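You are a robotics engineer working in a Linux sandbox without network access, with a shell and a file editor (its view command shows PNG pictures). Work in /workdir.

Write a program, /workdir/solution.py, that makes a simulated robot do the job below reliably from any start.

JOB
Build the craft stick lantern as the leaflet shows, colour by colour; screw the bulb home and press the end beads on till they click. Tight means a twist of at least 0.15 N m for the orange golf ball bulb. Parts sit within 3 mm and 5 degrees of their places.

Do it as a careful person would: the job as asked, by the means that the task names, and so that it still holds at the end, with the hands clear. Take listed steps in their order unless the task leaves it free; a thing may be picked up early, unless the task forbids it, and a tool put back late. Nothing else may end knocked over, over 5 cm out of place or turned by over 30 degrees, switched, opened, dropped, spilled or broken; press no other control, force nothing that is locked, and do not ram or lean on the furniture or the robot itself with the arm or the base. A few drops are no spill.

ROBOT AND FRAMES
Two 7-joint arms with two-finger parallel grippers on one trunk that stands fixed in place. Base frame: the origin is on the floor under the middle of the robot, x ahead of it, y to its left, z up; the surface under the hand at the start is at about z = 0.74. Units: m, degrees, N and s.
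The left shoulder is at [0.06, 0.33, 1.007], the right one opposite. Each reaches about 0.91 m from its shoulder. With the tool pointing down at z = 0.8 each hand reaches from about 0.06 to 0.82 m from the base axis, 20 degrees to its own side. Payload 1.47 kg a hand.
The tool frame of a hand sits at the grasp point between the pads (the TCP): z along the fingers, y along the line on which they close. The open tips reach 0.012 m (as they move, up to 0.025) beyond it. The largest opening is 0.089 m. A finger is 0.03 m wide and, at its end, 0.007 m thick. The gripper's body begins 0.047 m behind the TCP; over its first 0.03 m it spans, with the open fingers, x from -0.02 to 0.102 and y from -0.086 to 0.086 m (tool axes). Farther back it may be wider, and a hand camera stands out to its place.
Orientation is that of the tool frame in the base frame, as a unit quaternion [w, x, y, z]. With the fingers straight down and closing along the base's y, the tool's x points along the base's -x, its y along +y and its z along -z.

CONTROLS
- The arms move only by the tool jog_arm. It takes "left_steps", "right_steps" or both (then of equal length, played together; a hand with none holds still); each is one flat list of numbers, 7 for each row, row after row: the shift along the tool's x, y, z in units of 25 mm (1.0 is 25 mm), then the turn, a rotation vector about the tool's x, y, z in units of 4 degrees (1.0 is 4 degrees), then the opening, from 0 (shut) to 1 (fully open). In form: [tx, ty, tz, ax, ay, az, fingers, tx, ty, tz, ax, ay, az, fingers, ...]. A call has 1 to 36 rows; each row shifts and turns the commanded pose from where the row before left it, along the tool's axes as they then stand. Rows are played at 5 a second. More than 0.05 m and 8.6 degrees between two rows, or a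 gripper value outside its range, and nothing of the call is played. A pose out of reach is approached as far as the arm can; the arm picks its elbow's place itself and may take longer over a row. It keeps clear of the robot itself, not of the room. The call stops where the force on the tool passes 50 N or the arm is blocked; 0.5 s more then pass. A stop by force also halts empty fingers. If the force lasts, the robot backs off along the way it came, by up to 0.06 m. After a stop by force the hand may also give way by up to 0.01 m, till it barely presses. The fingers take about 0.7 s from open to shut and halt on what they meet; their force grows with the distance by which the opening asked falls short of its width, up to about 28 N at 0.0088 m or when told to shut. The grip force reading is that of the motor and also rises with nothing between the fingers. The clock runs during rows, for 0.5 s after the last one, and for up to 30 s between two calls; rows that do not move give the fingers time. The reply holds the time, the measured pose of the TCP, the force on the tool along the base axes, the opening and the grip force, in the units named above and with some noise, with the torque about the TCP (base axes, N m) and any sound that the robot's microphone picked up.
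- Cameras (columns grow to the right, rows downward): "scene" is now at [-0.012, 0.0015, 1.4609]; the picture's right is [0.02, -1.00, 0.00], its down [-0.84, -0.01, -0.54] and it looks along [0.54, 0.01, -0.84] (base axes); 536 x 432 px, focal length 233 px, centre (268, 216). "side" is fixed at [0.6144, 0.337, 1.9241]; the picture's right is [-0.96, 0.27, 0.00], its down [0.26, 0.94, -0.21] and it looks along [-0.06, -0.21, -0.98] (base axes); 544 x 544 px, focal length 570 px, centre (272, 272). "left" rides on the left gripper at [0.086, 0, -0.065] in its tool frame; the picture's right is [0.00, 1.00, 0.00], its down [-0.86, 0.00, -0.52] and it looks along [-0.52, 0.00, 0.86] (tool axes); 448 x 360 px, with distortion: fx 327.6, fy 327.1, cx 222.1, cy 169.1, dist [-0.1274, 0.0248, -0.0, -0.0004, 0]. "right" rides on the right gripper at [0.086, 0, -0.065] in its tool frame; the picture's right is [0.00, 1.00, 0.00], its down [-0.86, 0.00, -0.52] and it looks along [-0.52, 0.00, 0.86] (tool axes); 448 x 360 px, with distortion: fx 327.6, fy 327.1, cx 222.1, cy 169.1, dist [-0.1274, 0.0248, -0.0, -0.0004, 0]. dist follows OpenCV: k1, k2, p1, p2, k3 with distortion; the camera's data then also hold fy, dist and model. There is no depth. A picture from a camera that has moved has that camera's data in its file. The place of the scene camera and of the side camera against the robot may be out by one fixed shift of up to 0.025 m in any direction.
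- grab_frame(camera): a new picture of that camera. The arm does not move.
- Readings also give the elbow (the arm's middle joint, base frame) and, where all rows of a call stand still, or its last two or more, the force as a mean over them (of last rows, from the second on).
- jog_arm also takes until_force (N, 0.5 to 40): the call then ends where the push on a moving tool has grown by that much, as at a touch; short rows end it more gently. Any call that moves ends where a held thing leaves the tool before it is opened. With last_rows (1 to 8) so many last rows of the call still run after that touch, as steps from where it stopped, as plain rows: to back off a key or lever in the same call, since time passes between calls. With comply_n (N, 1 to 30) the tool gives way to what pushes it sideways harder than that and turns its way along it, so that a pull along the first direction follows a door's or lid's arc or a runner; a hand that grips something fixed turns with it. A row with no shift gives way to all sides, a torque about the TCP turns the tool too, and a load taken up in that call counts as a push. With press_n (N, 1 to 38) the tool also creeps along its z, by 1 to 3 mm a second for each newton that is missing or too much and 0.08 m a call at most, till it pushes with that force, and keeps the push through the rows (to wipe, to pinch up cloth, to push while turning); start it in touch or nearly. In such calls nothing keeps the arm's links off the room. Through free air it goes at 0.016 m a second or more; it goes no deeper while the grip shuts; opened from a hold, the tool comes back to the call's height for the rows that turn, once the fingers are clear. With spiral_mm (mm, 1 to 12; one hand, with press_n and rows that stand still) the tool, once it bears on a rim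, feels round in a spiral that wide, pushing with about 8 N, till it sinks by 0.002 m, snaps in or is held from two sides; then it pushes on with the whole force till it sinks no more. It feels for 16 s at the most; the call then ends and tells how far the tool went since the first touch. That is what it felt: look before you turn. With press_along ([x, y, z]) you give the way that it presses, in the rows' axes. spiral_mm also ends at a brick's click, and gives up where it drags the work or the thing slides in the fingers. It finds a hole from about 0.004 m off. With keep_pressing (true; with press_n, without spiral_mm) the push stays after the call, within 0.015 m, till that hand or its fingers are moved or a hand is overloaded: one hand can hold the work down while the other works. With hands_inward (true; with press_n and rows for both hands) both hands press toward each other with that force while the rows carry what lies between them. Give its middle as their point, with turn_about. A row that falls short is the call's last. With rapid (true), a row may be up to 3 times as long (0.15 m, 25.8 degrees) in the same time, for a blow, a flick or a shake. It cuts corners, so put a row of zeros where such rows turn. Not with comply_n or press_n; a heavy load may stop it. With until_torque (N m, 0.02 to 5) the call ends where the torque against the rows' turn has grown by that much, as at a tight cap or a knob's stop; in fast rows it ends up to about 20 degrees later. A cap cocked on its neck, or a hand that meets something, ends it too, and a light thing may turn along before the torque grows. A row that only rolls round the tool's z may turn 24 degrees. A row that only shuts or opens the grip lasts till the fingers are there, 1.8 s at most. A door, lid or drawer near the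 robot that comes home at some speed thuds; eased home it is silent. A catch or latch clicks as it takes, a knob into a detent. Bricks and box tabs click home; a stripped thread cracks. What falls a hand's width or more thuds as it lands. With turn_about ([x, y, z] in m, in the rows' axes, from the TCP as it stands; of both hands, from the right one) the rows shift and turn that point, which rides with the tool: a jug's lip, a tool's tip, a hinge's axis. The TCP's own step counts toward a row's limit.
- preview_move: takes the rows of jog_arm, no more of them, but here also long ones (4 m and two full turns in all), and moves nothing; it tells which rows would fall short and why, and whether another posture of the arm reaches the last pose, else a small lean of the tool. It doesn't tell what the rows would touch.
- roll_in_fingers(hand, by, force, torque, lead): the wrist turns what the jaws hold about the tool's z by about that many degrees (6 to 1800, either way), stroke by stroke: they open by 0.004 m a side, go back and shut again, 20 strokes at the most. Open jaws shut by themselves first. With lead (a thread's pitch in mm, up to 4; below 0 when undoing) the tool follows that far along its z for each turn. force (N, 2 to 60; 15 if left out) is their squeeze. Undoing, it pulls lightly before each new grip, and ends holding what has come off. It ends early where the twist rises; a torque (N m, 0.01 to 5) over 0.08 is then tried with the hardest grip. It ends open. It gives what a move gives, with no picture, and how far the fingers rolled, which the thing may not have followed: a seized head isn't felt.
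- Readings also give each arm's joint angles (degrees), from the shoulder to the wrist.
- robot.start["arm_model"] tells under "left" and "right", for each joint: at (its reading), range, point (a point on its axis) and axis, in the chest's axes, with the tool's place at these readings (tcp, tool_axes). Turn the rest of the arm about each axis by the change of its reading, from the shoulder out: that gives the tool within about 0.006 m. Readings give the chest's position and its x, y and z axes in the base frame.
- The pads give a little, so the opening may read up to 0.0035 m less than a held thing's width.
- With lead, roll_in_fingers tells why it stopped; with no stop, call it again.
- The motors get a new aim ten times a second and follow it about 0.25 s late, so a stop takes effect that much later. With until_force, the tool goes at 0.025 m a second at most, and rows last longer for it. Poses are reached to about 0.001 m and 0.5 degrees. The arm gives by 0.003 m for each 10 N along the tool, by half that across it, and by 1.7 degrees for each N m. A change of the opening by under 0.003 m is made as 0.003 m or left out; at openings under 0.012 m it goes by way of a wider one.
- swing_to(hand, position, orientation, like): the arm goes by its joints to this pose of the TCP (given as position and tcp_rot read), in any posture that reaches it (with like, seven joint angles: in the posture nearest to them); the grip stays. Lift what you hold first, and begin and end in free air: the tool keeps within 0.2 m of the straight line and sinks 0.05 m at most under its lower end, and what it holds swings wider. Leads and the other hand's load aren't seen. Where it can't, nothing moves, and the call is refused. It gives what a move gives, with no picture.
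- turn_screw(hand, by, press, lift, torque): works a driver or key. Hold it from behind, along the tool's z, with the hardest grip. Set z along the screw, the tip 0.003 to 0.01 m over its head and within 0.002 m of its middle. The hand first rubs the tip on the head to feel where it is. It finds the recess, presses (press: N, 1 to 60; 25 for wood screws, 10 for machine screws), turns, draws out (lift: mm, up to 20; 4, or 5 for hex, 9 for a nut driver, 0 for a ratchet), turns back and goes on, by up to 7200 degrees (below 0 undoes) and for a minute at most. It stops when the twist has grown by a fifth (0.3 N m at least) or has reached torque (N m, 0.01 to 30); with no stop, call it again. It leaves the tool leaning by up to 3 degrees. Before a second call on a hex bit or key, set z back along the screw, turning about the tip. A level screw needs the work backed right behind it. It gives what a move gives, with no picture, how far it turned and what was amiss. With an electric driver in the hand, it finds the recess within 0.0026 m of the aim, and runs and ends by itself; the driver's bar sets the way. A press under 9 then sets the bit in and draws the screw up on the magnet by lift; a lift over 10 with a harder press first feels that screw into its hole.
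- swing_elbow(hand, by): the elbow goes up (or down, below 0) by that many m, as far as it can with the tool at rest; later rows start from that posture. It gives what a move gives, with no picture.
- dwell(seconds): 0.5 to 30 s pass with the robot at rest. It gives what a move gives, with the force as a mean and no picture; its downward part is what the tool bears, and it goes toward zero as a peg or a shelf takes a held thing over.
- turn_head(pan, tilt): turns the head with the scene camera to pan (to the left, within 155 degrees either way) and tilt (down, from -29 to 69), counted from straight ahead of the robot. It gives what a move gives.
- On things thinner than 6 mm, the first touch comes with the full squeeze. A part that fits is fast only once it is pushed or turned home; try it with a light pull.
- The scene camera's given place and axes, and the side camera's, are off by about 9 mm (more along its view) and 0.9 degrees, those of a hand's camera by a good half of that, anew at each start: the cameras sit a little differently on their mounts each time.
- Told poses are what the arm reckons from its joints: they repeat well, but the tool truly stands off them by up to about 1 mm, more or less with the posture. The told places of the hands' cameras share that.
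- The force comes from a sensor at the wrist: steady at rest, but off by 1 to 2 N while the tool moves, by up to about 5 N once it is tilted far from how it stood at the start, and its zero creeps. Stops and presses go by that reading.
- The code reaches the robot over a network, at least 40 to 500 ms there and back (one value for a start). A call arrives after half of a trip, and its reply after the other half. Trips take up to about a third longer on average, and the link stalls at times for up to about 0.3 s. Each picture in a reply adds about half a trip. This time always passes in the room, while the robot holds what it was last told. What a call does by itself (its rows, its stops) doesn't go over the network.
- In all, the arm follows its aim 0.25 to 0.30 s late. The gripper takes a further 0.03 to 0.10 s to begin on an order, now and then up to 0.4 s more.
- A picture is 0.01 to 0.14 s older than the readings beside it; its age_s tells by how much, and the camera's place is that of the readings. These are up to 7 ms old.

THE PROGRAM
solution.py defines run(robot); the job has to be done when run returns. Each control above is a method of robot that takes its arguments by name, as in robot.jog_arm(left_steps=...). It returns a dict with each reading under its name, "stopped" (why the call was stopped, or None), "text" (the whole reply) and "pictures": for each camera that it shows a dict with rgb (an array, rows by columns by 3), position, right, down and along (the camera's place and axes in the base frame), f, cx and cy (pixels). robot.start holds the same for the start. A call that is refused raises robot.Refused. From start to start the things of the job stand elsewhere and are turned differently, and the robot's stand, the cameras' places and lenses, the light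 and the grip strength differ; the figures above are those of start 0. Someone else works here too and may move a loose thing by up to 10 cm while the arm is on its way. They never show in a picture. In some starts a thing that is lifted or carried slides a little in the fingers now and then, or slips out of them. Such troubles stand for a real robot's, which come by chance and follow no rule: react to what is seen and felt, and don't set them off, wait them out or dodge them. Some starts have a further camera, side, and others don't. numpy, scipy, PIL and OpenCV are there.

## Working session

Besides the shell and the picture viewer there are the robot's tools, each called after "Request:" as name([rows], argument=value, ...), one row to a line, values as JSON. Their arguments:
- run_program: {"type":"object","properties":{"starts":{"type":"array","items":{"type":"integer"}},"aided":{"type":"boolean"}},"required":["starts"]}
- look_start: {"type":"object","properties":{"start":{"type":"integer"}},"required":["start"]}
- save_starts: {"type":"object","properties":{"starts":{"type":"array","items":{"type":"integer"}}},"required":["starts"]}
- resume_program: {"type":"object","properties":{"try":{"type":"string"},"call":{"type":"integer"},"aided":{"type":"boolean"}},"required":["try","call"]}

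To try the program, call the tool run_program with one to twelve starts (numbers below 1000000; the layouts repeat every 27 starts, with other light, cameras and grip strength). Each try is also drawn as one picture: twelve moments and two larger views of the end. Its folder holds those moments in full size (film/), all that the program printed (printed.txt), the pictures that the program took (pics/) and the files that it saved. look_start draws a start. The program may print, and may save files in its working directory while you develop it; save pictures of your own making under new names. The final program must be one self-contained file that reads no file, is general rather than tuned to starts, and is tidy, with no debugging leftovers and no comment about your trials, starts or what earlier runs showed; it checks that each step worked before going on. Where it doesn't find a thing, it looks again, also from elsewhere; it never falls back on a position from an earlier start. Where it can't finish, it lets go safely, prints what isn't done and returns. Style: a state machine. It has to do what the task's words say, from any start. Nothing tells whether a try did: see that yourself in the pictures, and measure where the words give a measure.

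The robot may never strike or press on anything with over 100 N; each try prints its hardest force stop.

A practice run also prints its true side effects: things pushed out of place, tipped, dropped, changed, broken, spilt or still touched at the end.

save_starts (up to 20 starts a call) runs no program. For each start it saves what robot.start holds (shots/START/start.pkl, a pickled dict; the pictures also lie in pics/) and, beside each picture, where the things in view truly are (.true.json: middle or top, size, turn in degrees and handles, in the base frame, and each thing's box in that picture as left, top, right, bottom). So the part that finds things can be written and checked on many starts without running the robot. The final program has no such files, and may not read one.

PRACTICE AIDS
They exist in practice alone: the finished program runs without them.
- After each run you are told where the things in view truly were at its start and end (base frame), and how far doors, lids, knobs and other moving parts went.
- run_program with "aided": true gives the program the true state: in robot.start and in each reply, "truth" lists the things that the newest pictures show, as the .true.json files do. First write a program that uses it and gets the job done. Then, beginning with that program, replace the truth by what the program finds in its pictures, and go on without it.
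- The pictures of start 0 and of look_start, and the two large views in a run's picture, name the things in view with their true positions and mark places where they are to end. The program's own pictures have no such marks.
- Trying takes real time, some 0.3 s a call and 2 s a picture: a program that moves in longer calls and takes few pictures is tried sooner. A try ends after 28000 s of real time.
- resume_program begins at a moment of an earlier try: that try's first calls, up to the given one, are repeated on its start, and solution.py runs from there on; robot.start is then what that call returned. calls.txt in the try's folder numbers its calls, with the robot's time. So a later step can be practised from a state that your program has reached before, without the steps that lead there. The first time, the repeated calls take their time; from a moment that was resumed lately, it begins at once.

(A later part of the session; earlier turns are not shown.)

```bash
cd /workdir && ls -la . src dev && cat src/a_geom.py src/b_arm.py
```

```text
.:
total 72
drwxr-xr-x  8 agent agent  4096 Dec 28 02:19 .
drwxr-xr-x 22 root  root   4096 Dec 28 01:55 ..
drwxr-xr-x  2 agent agent  4096 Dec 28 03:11 dev
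drwxr-xr-x  2 agent agent  4096 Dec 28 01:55 pics
drwxr-xr-x 20 agent agent  4096 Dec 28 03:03 runs
drwxr-xr-x 29 agent agent  4096 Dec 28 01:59 shots
-rw-r--r--  1 agent agent 36482 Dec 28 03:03 solution.py
drwxr-xr-x  2 agent agent  4096 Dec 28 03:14 src
drwxr-xr-x  3 agent agent  4096 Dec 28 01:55 start0

dev:
total 34340
drwxr-xr-x 2 agent agent     4096 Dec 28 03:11 .
drwxr-xr-x 8 agent agent     4096 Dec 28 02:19 ..
-rw-r--r-- 1 agent agent     2094 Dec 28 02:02 base.py
-rw-r--r-- 1 agent agent     1489 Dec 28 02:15 dbg.py
-rw-r--r-- 1 agent agent     1707 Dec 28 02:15 exp1.py
-rw-r--r-- 1 agent agent     1089 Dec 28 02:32 exp2.py
-rw-r--r-- 1 agent agent      623 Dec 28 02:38 exp3.py
-rw-r--r-- 1 agent agent     1854 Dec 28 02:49 exp4.py
-rw-r--r-- 1 agent agent     1438 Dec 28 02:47 exp5.py
-rw-r--r-- 1 agent agent     1429 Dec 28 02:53 exp6.py
-rw-r--r-- 1 agent agent     1672 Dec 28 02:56 exp7.py
-rw-r--r-- 1 agent agent     3253 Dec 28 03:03 exp8.py
-rw-r--r-- 1 agent agent      833 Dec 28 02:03 grid.py
-rw-r--r-- 1 agent agent     1068 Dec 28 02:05 leaf.py
-rw-r--r-- 1 agent agent     1680 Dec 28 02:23 lib.py
-rw-r--r-- 1 agent agent     1461 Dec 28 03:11 mounts.pkl
-rw-r--r-- 1 agent agent 21297647 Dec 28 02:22 s0.pkl
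-rw-r--r-- 1 agent agent      681 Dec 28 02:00 sheet.py
-rw-r--r-- 1 agent agent  2811317 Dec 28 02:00 sheet0.png
-rw-r--r-- 1 agent agent  2980058 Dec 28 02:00 sheet1.png
-rw-r--r-- 1 agent agent  2822014 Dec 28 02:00 sheet2.png
-rw-r--r-- 1 agent agent      248 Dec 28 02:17 showlog.py
-rw-r--r-- 1 agent agent     1029 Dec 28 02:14 t1.py
-rw-r--r-- 1 agent agent     2479 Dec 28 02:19 t2.py
-rw-r--r-- 1 agent agent     2635 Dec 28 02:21 t3.py
-rw-r--r-- 1 agent agent     1427 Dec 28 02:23 t4.py
-rw-r--r-- 1 agent agent     1453 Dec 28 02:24 t5.py
-rw-r--r-- 1 agent agent      640 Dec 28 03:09 t6.py
-rw-r--r-- 1 agent agent     3732 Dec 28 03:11 t7.py
-rw-r--r-- 1 agent agent     1067 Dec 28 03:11 t8.py
-rw-r--r-- 1 agent agent      656 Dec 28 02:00 truth.py
-rw-r--r-- 1 agent agent   252391 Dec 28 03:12 v.png
-rw-r--r-- 1 agent agent  2401060 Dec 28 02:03 v2.png
-rw-r--r-- 1 agent agent  2474541 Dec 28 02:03 v3.png

src:
total 56
drwxr-xr-x 2 agent agent  4096 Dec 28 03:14 .
drwxr-xr-x 8 agent agent  4096 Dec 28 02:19 ..
-rw-r--r-- 1 agent agent  1950 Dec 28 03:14 a_geom.py
-rw-r--r-- 1 agent agent  7230 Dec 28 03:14 b_arm.py
-rw-r--r-- 1 agent agent  5295 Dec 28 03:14 c1_models.py
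-rw-r--r-- 1 agent agent  5154 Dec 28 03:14 c2_kinds.py
-rw-r--r-- 1 agent agent 10845 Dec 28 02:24 d_vision.py
-rw-r--r-- 1 agent agent  8115 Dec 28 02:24 e_find.py
from collections import namedtuple
from functools import lru_cache
from itertools import product

import cv2
import numpy as np
from scipy import ndimage
from scipy.optimize import least_squares
from scipy.spatial.transform import Rotation

# ---------------------------------------------------------------- poses (4 x 4 matrices, m and degrees)

UP = np.array([0.0, 0.0, 1.0])


def pose(p=(0, 0, 0), R=None):
    T = np.eye(4)
    T[:3, 3] = p
    if R is not None:
        T[:3, :3] = R
    return T


def shift(x=0.0, y=0.0, z=0.0):
    return pose((x, y, z))


def turn(axis, degrees):
    return pose(R=Rotation.from_euler(axis, degrees, degrees=True).as_matrix())


def twist(v):
    """The pose for a shift v[:3] and a rotation vector v[3:] (radians)."""
    return pose(v[:3], cv2.Rodrigues(np.asarray(v[3:], float))[0])


def inv(T):
    return pose(-T[:3, :3].T @ T[:3, 3], T[:3, :3].T)


def apply(T, points):
    return np.asarray(points) @ T[:3, :3].T + T[:3, 3]


def rotvec(T):
    return Rotation.from_matrix(T[:3, :3]).as_rotvec()


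def apart(A, B):
    """Distance and angle between two poses."""
    return norm(A[:3, 3] - B[:3, 3]), np.degrees(norm(rotvec(inv(A) @ B)))


def norm(v):
    return np.linalg.norm(v, axis=-1)


def unit(v):
    return v / np.maximum(norm(v), 1e-12)[..., None]


def heading(v):
    return np.degrees(np.arctan2(v[1], v[0]))


def wrap(degrees, period=360):
    return (degrees + period / 2) % period - period / 2


def frame_from(p, z, x):
    """The pose at p whose z axis is z and whose x axis is as near to x as can be."""
    z = unit(np.asarray(z, float))
    x = unit(x - z * np.dot(x, z))
    return pose(p, np.column_stack([x, np.cross(z, x), z]))


def hand_down(p, yaw, pitch=0.0, roll=0.0):
    """Fingers down with the camera on the side of heading yaw; pitch swings the fingers to that side."""
    return pose(p) @ turn("z", yaw) @ turn("x", 180) @ turn("y", pitch) @ turn("x", roll)


# ---------------------------------------------------------------- the arms

MAX_GAP = 0.089


class Trouble(Exception):
    """A step did not work; the state machine decides what follows."""


class Kinematics:
    """Finds elbow-up postures of one arm for many tool poses at once."""

    def __init__(self, model, chest):
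        self.at = np.radians(model["at"])
        self.range = np.array(model["range"], float)
        self.points = apply(chest, model["point"])
        self.axes = unit(np.array(model["axis"]) @ chest[:3, :3].T)
        self.tool = chest @ pose(model["tcp"], np.array(model["tool_axes"]).T)
        self.crosses = [np.cross(np.eye(3), axis) for axis in self.axes]
        self.shoulder = self.points[0]

    def forward(self, q):
        """Tool poses, and the joints' points and axes, for postures q (n x 7, radians)."""
        R, t = np.tile(np.eye(3), (len(q), 1, 1)), np.zeros((len(q), 3))
        points, axes = [], []
        for j, K in enumerate(self.crosses):
            points.append(R @ self.points[j] + t)
            axes.append(R @ self.axes[j])
            a = (q[:, j] - self.at[j])[:, None, None]
            R = R @ (np.eye(3) + np.sin(a) * K + (1 - np.cos(a)) * (K @ K))
            t = points[-1] - R @ self.points[j]
        T = np.tile(np.eye(4), (len(q), 1, 1))
        T[:, :3, :3], T[:, :3, 3] = R, t
        return T @ self.tool, np.stack(points, 1), np.stack(axes, 1)

    def solve(self, poses):
        """Postures (degrees) for the poses, and how awkward each is (infinite if out of reach)."""
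        T = np.array(poses).reshape(-1, 4, 4)
        wrist = T[:, :3, 3] - 0.25 * T[:, :3, 2] - self.shoulder
        q, cost = np.zeros((len(T), 7)), np.full(len(T), np.inf)
        near = (norm(wrist) > 0.15) & (norm(wrist) < 0.75)
        if near.any():
            q[near], cost[near] = self.converge(T[near], wrist[near])
        return q, cost

    def converge(self, T, wrist):
        q = np.tile(np.radians([0, 15, 0, 100, 0, 55, 0]), (len(T), 1))
        q[:, 0] = np.arctan2(wrist[:, 1], wrist[:, 0]) * np.sign(self.axes[0, 2])
        tool, _, axes = self.forward(q)
        q[:, 6] = np.arctan2(np.sum(np.cross(tool[:, :3, 0], T[:, :3, 0]) * axes[:, 6], 1),
                             np.sum(tool[:, :3, 0] * T[:, :3, 0], 1))
        straight = np.array([0, 0, 1.0, 0, 0.35, 0, 0])
        for i in range(20):
            tool, points, axes = self.forward(q)
            p = tool[:, :3, 3]
            spin = np.cross(tool[:, :3, :3], T[:, :3, :3], axis=1).sum(2) / 2
            error = np.hstack([T[:, :3, 3] - p, 0.3 * spin])
            J = np.concatenate([np.cross(axes, p[:, None] - points), 0.3 * axes], 2)
            pull = straight * (2e-3 if i < 10 else 2e-5)
            H = J @ J.transpose(0, 2, 1) + np.diag(pull + (2e-3 if i < 10 else 1e-4))
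            step = np.linalg.solve(H, J @ error[..., None] - (pull * q)[..., None])[..., 0]
            q += step / np.maximum(1, np.abs(step).max(1, keepdims=True) / 0.4)
            q[:, 3] = np.clip(q[:, 3], np.radians(20), np.radians(170))
        q = np.degrees(q)
        q[:, 6] = wrap(q[:, 6])
        margin = np.minimum(q - self.range[:, 0], self.range[:, 1] - q).min(1)
        ok = (np.abs(tool - T).max((1, 2)) < 0.003) & (margin > 12)
        ok &= (q[:, 3] > 32) & (q[:, 3] < 152) & (np.abs(q[:, 4]) < 130)
        cost = (np.maximum(0, 55 - q[:, 3]) / 15) ** 2 + (np.maximum(0, q[:, 3] - 138) / 10) ** 2
        cost += (np.maximum(0, np.abs(q[:, 6]) - 110) / 40) ** 2 + (q[:, 2] / 40) ** 2 + (q[:, 4] / 90) ** 2
        cost += (np.maximum(0, 18 - np.abs(q[:, 5])) / 18) ** 2
        return q, np.where(ok, cost, np.inf)


class Arm:
    """One arm: keeps the commanded pose, turns poses into rows and takes pictures."""

    def __init__(self, robot, name):
        start = robot.start
        self.robot, self.name = robot, name
        self.side = 1 if name == "left" else -1
        chest = pose(start["chest position"], np.array(start["chest axes"]).T)
        self.kin = Kinematics(start["arm_model"][name], chest)
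        self.reply = start
        self.aim = self.tool
        self.opening = MAX_GAP
        self.mount_error = np.eye(4)

    def read(self, what):
        return np.array(self.reply[f"{self.name}_{what}"], float)

    @property
    def tool(self):
        w, x, y, z = self.read("tcp_rot")
        return pose(self.read("position"), Rotation.from_quat([x, y, z, w]).as_matrix())

    @property
    def gap(self):
        return float(self.read("finger_gap"))

    def call(self, control, **arguments):
        try:
            self.reply = getattr(self.robot, control)(**arguments)
        except self.robot.Refused as refusal:
            raise Trouble(f"{control} was refused: {refusal}")
        return self.reply

    def rows_to(self, A, B, step, angle):
        distance, degrees = apart(A, B)
        n = max(1, int(np.ceil(max(distance / step, degrees / angle) - 1e-6)))
        spin = rotvec(inv(A) @ B) / n
        along = A[:3, :3].T @ (B[:3, 3] - A[:3, 3]) / n
        rows = []
        for _ in range(n):
            rows.append([*(along / 0.025), *(np.degrees(spin) / 4), self.opening / MAX_GAP])
            along = cv2.Rodrigues(spin)[0].T @ along
        return rows

    def move(self, *poses, step=0.03, angle=8.0, opening=None, rest=0, **options):
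        """Go straight through the poses; False if the arm was stopped or fell short."""
        if opening is not None:
            self.opening = float(np.clip(opening, 0, MAX_GAP))
        rows, path = [], [self.aim]
        for T in poses:
            rows += self.rows_to(path[-1], T, step, angle)
            path.append(T)
        rows += [[0] * 6 + [self.opening / MAX_GAP]] * rest
        for i in range(0, len(rows), 36):
            steps = [float(v) for row in rows[i:i + 36] for v in row]
            if self.call("jog_arm", **{self.name + "_steps": steps}, **options)["stopped"]:
                break
        distance, degrees = apart(self.tool, path[-1])
        arrived = not self.reply["stopped"] and distance < 0.006 and degrees < 2.5
        self.aim = path[-1] if arrived and "press_n" not in options else self.halted_at(path)
        return arrived

    def halted_at(self, path):
        """The commanded pose after a halt: on the path, as far along it as the tool got."""
        tool = self.tool
        for A, B in list(zip(path, path[1:]))[-1:]:
            line = B[:3, 3] - A[:3, 3]
            if norm(line) > 0.002 and apart(A, B)[1] < 0.1:
                T = pose(A[:3, 3] + unit(line) * np.dot(unit(line), tool[:3, 3] - A[:3, 3]), A[:3, :3])
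                if apart(T, tool)[0] < 0.002:
                    return T
        return tool

    def grip(self, opening):
        self.move(opening=opening, rest=1)

    def swing(self, T, q):
        x, y, z, w = Rotation.from_matrix(T[:3, :3]).as_quat()
        self.call("swing_to", hand=self.name, position=T[:3, 3].tolist(),
                  orientation=[float(w), float(x), float(y), float(z)], like=q.tolist())
        self.aim = T
        if self.reply["stopped"] or apart(self.tool, T)[0] > 0.01:
            self.aim = self.tool
            raise Trouble(f"the {self.name} arm was stopped on its way")
```

```bash
cd /workdir && cat src/c1_models.py src/c2_kinds.py
```

```text
# ---------------------------------------------------------------- shapes of the kit and of the hand

PITCH = 0.060          # half the distance between two posts
LAYER = 0.015          # height of a slat with its feet
PLATE_TOP = 0.028
SOCKET_TOP = 0.080
POST_TOP = 0.145
GLOBE = 0.0515         # from the bulb's tip to the middle of its globe
CORNERS = np.array([(1, 1), (-1, 1), (-1, -1), (1, -1)]) * PITCH


class Piece:
    """A convex piece of a model, given by its corner points. weight is the say its outline has in a fit."""

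    def __init__(self, points, colour="black", weight=1.0):
        self.points, self.colour, self.weight = np.array(points, float), colour, weight
        self.middle = (self.points.min(0) + self.points.max(0)) / 2

    def placed(self, T, weight=None):
        return Piece(apply(T, self.points), self.colour, self.weight if weight is None else weight)


def lathe(profile, x=0.0, y=0.0, n=28):
    """Points of a round body from its (radius, height) pairs."""
    a = np.linspace(0, 2 * np.pi, n, endpoint=False)
    return np.vstack([np.column_stack([x + r * np.cos(a), y + r * np.sin(a), np.full(n, z)]) for r, z in profile])


def stick(low, high, half=0.0745, width=0.018):
    ring = [(width / 2, low), (width / 2, high)]
    return np.vstack([lathe(ring, x=end * (half - width / 2)) for end in (-1, 1)])


def corners(box):
    (x0, x1), (y0, y1), (z0, z1) = box
    return [(x, y, z) for x in (x0, x1) for y in (y0, y1) for z in (z0, z1)]


def foot_pieces(x, y, top):
    return [Piece(lathe([(0.008, 0), (0.008, 0.013)], x, y), "foot", 0.2),
            Piece(lathe([(0.0036, top + 0.0001)], x, y), "hole", 2.0),
            Piece(lathe([(0.0035, -0.0001)], x, y), "hole", 0.5)]


def slat_model(colour):
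    return [Piece(stick(0.0135, LAYER), colour, 0.5)] + foot_pieces(-PITCH, 0, LAYER) + foot_pieces(PITCH, 0, LAYER)


def frame_model():
    pieces = [Piece(stick(0.044, 0.050, 0.075), "cream")]
    for side in (-PITCH, PITCH):
        pieces += [Piece(apply(shift(x=side) @ turn("z", 90), stick(0.013, 0.015)), "cream"),
                   Piece(apply(shift(y=side), stick(0.015, 0.017)), "cream"),
                   Piece(lathe([(0.006, 0.015), (0.006, 0.044)], side), "foot", 0.3)]
    return pieces + [piece for x, y in CORNERS for piece in foot_pieces(x, y, 0.017)]


def bulb_model():
    a = np.radians(np.arange(-24, 91, 9.5))
    globe = list(zip(0.0225 * np.cos(a), GLOBE + 0.0225 * np.sin(a)))
    return [Piece(lathe([(0.005, 0), (0.010, 0.004)]), "black", 0.1),
            Piece(lathe([(0.013, 0.004), (0.013, 0.024)]), "metal", 0.5),
            Piece(lathe([(0.0128, 0.024)] + globe, n=40), "orange")]


def bead_model():
    profile = [(0.0079, 0), (0.0092, 0.003), (0.0093, 0.012), (0.0083, 0.0149), (0.0045, 0.0173), (0.001, 0.018)]
    return [Piece(lathe(profile), "blue")]


def base_model(stacked=(0, 0, 0, 0)):
    """The base; of each post only what stands out of the parts stacked on it."""
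    square = (-0.08, 0.08), (-0.08, 0.08)
    pieces = [Piece(corners((*square, (0.002, PLATE_TOP - 0.001))), "rim", 0.1),
              Piece(corners((*square, (PLATE_TOP - 0.001, PLATE_TOP - 0.001))), "brown", 0.3),
              Piece(lathe([(0.030, PLATE_TOP), (0.030, 0.046), (0.026, 0.050)]), "china", 0.3),
              Piece(lathe([(0.021, 0.050), (0.021, SOCKET_TOP)]), "white", 0.3),
              Piece(lathe([(0.0152, SOCKET_TOP + 0.0001)]), "hole", 0.5)]
    for (x, y), height in zip(CORNERS, stacked):
        shaft = [(0.0029, PLATE_TOP + height), (0.0029, POST_TOP - 0.0013), (0.0017, POST_TOP)]
        pieces.append(Piece(lathe(shaft, x, y, 16), "post", 2.0))
    return pieces


def tip_reach(gap):
    """How far the fingertips stand beyond the TCP; they swing on links."""
    return 0.012 + 0.055 * (np.sqrt(1 - ((gap / 2 - 0.009) / 0.055) ** 2) - 0.7644)


def finger_boxes(gap):
    g, tip = gap / 2, tip_reach(gap)
    half = [((-0.015, 0.015), (g, g + 0.007), (tip - 0.010, tip)),
            ((-0.016, 0.016), (g, g + 0.012), (tip - 0.045, tip - 0.010)),
            ((-0.012, 0.012), (g, g + 0.026), (tip - 0.062, tip - 0.045))]
    return half + [(x, (-y[1], -y[0]), z) for x, y, z in half]


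def body_boxes(gap):
    """Knuckles, gripper body, wrist and camera."""
    return [((-0.014, 0.014), (-gap / 2 - 0.045, gap / 2 + 0.045), (-0.062, -0.038)),
            ((-0.025, 0.025), (-0.05, 0.05), (-0.07, -0.047)),
            ((-0.038, 0.038), (-0.05, 0.05), (-0.16, -0.07)),
            ((-0.056, -0.038), (-0.02, 0.02), (-0.112, -0.073)),
            ((-0.05, 0.05), (-0.05, 0.05), (-0.3, -0.16)),
            ((0.068, 0.102), (-0.015, 0.015), (-0.085, -0.048)),
            ((0.038, 0.095), (-0.015, 0.015), (-0.16, -0.085))]


def shell(boxes, spacing):
    """Points all over the faces of boxes."""
    points = []
    for box in boxes:
        axes = [np.linspace(low, high, int(np.ceil((high - low) / spacing)) + 1) for low, high in box]
        lattice = np.stack(np.meshgrid(*axes), -1).reshape(-1, 3)
        points.append(lattice[np.isclose(lattice[..., None], box).any((1, 2))])
    return np.vstack(points)


@lru_cache
def hand_points(gap):
    """Points on the fingers and on the rest of the hand."""
    return shell(finger_boxes(gap), 0.008), shell(body_boxes(gap), 0.018)


# ---------------------------------------------------------------- how each kind of part is held and put down

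# tool: the hand's pose in the part's axes; exact: whether the part can be mounted from this grasp
Grasp = namedtuple("Grasp", "tool width cost exact")


def grasp(at, pitch, width, depth, cost, exact=False, aside=0.0, lean=0.0):
    """The hand comes from the z side of at; the pads meet its origin depth from their tips, aside from their middle."""
    tool = at @ hand_down((0, 0, 0), 0, pitch, lean) @ shift(-aside, 0, depth - tip_reach(width))
    return Grasp(tool, width, cost, exact)


def stick_grasp(at, pitch, cost, exact=False, room=0.011, width=0.018, lean=0.0):
    """A grasp on a flat stick, as deep as the room under it allows."""
    a = np.radians(abs(pitch))
    depth = min(0.012, (room - 0.015 * np.sin(a) - 0.022 * np.sin(np.radians(abs(lean)))) / np.cos(a))
    return grasp(at, pitch, width, max(depth, 0.002), cost + (pitch / 25) ** 2 + (pitch < 0) * 0.3, exact, lean=lean)


class Kind:
    """What parts of one sort have in common. Their axes: z up when mounted, origin in the middle underneath."""

    round = False
    slack = (0.004, 0.004, 0.003, 1, 3, 3)
    release_tilts = (0,)
    release_drop = 0.003

    def __init__(self, name, colour, model):
        self.name, self.colour, self.model = name, colour, model
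        self.points = np.vstack([piece.points for piece in model])
        self.middle = (self.points.min(0) + self.points.max(0)) / 2
        self.grasps = self.list_grasps()

    def twins(self, T, step=15):
        """The poses in which the part takes up the same room as at T."""
        if not self.round:
            return [T, T @ turn("z", 180)]
        if abs(T[2, 2]) < 0.95:
            T, step = frame_from(T[:3, 3], T[:3, 2], UP), 180
        return [T @ turn("z", spin) for spin in range(0, 360, step)]

    def rests(self):
        """The ways to lie on a floor at z = 0."""
        return [turn("z", yaw) for yaw in range(0, 180, 30)]


class Slat(Kind):
    def __init__(self, colour):
        super().__init__(f"{colour} slat", colour, slat_model(colour))

    def list_grasps(self):
        pitches = range(-30, 31, 10)
        grasps = [stick_grasp(shift(-0.006, 0, 0.014), pitch, 0, True) for pitch in pitches]
        grasps += [stick_grasp(shift(x, 0, 0.014), pitch, 1 + abs(lean) / 6, lean=lean)
                   for x in (-0.05, -0.028, 0.015, 0.045) for pitch in pitches for lean in (0, -12, 12)]
        grasps += [stick_grasp(shift(x, 0, 0.006) @ turn("x", 180), pitch, x > 0, room=0.0045, width=0.016)
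                   for x in (-PITCH, PITCH) for pitch in (0, -15, 15)]
        grasps += [stick_grasp(shift(x, 0, 0.014) @ turn("x", roll), pitch, x > 0, room=0.005, width=0.002)
                   for x in (-0.034, 0.034) for roll in (-90, 90) for pitch in (0, -15, 15)]
        return grasps


class Frame(Kind):
    slack = (0.004, 0.004, 0.003, 3, 3, 3)

    def __init__(self):
        super().__init__("handle frame", "cream", frame_model())

    def list_grasps(self):
        grasps = [stick_grasp(shift(x, 0, 0.047), pitch, abs(x) * 30, True, room=0.024)
                  for x in (0, -0.025) for pitch in range(-20, 51, 10)]
        sticks = [shift(x, y, 0.016) for x in (-0.025, 0) for y in (-PITCH, PITCH)]
        sticks += [turn("z", 90) @ shift(x, y, 0.014) for x in (-0.031, 0.028) for y in (-PITCH, PITCH)]
        return grasps + [stick_grasp(at, pitch, 1, room=0.012) for at in sticks for pitch in range(0, 51, 10)]


class Bulb(Kind):
    round = True
    slack = (0.004, 0.004, 0.004, 5, 5, 1)

    def __init__(self):
        super().__init__("bulb", "orange", bulb_model())

    def list_grasps(self):
        return [grasp(shift(z=GLOBE), angle, 0.045, 0.018 if abs(angle) < 20 else 0.012, min(abs(angle), 60) / 25,
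                      abs(angle) <= 50) for angle in range(-120, 121, 10)]

    def rests(self):
        return [shift(z=0.0225) @ turn("z", yaw) @ turn("y", 75) @ shift(z=-GLOBE) for yaw in range(0, 360, 30)]


class Bead(Kind):
    round = True
    slack = (0.003, 0.003, 0.002, 2, 2, 1)
    release_tilts = (0, -15, 15)
    release_drop = 0.008

    def __init__(self):
        super().__init__("bead", "blue", bead_model())

    def list_grasps(self):
        return [grasp(shift(z=0.008), angle, 0.019, 0.0045, abs(aside) * 100 + min(abs(angle), 40) / 30,
                      abs(angle) <= 30, aside)
                for angle in range(-170, 181, 10) for aside in (0, -0.006, 0.006, -0.0105, 0.0105)]

    def rests(self):
        lying = [shift(z=0.0095) @ turn("z", yaw) @ turn("y", 90) @ shift(z=-0.009) for yaw in range(0, 360, 30)]
        return [np.eye(4), shift(z=0.018) @ turn("x", 180)] + lying


SLATS = {colour: Slat(colour) for colour in ("green", "yellow", "red")}
FRAME, BULB, BEAD = Frame(), Bulb(), Bead()


class Part:
    def __init__(self, kind, T):
        self.kind, self.pose = kind, T

    @property
    def middle(self):
        return apply(self.pose, self.kind.middle)

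    def pieces(self, weight=None):
        return [piece.placed(self.pose, weight) for piece in self.kind.model]
```

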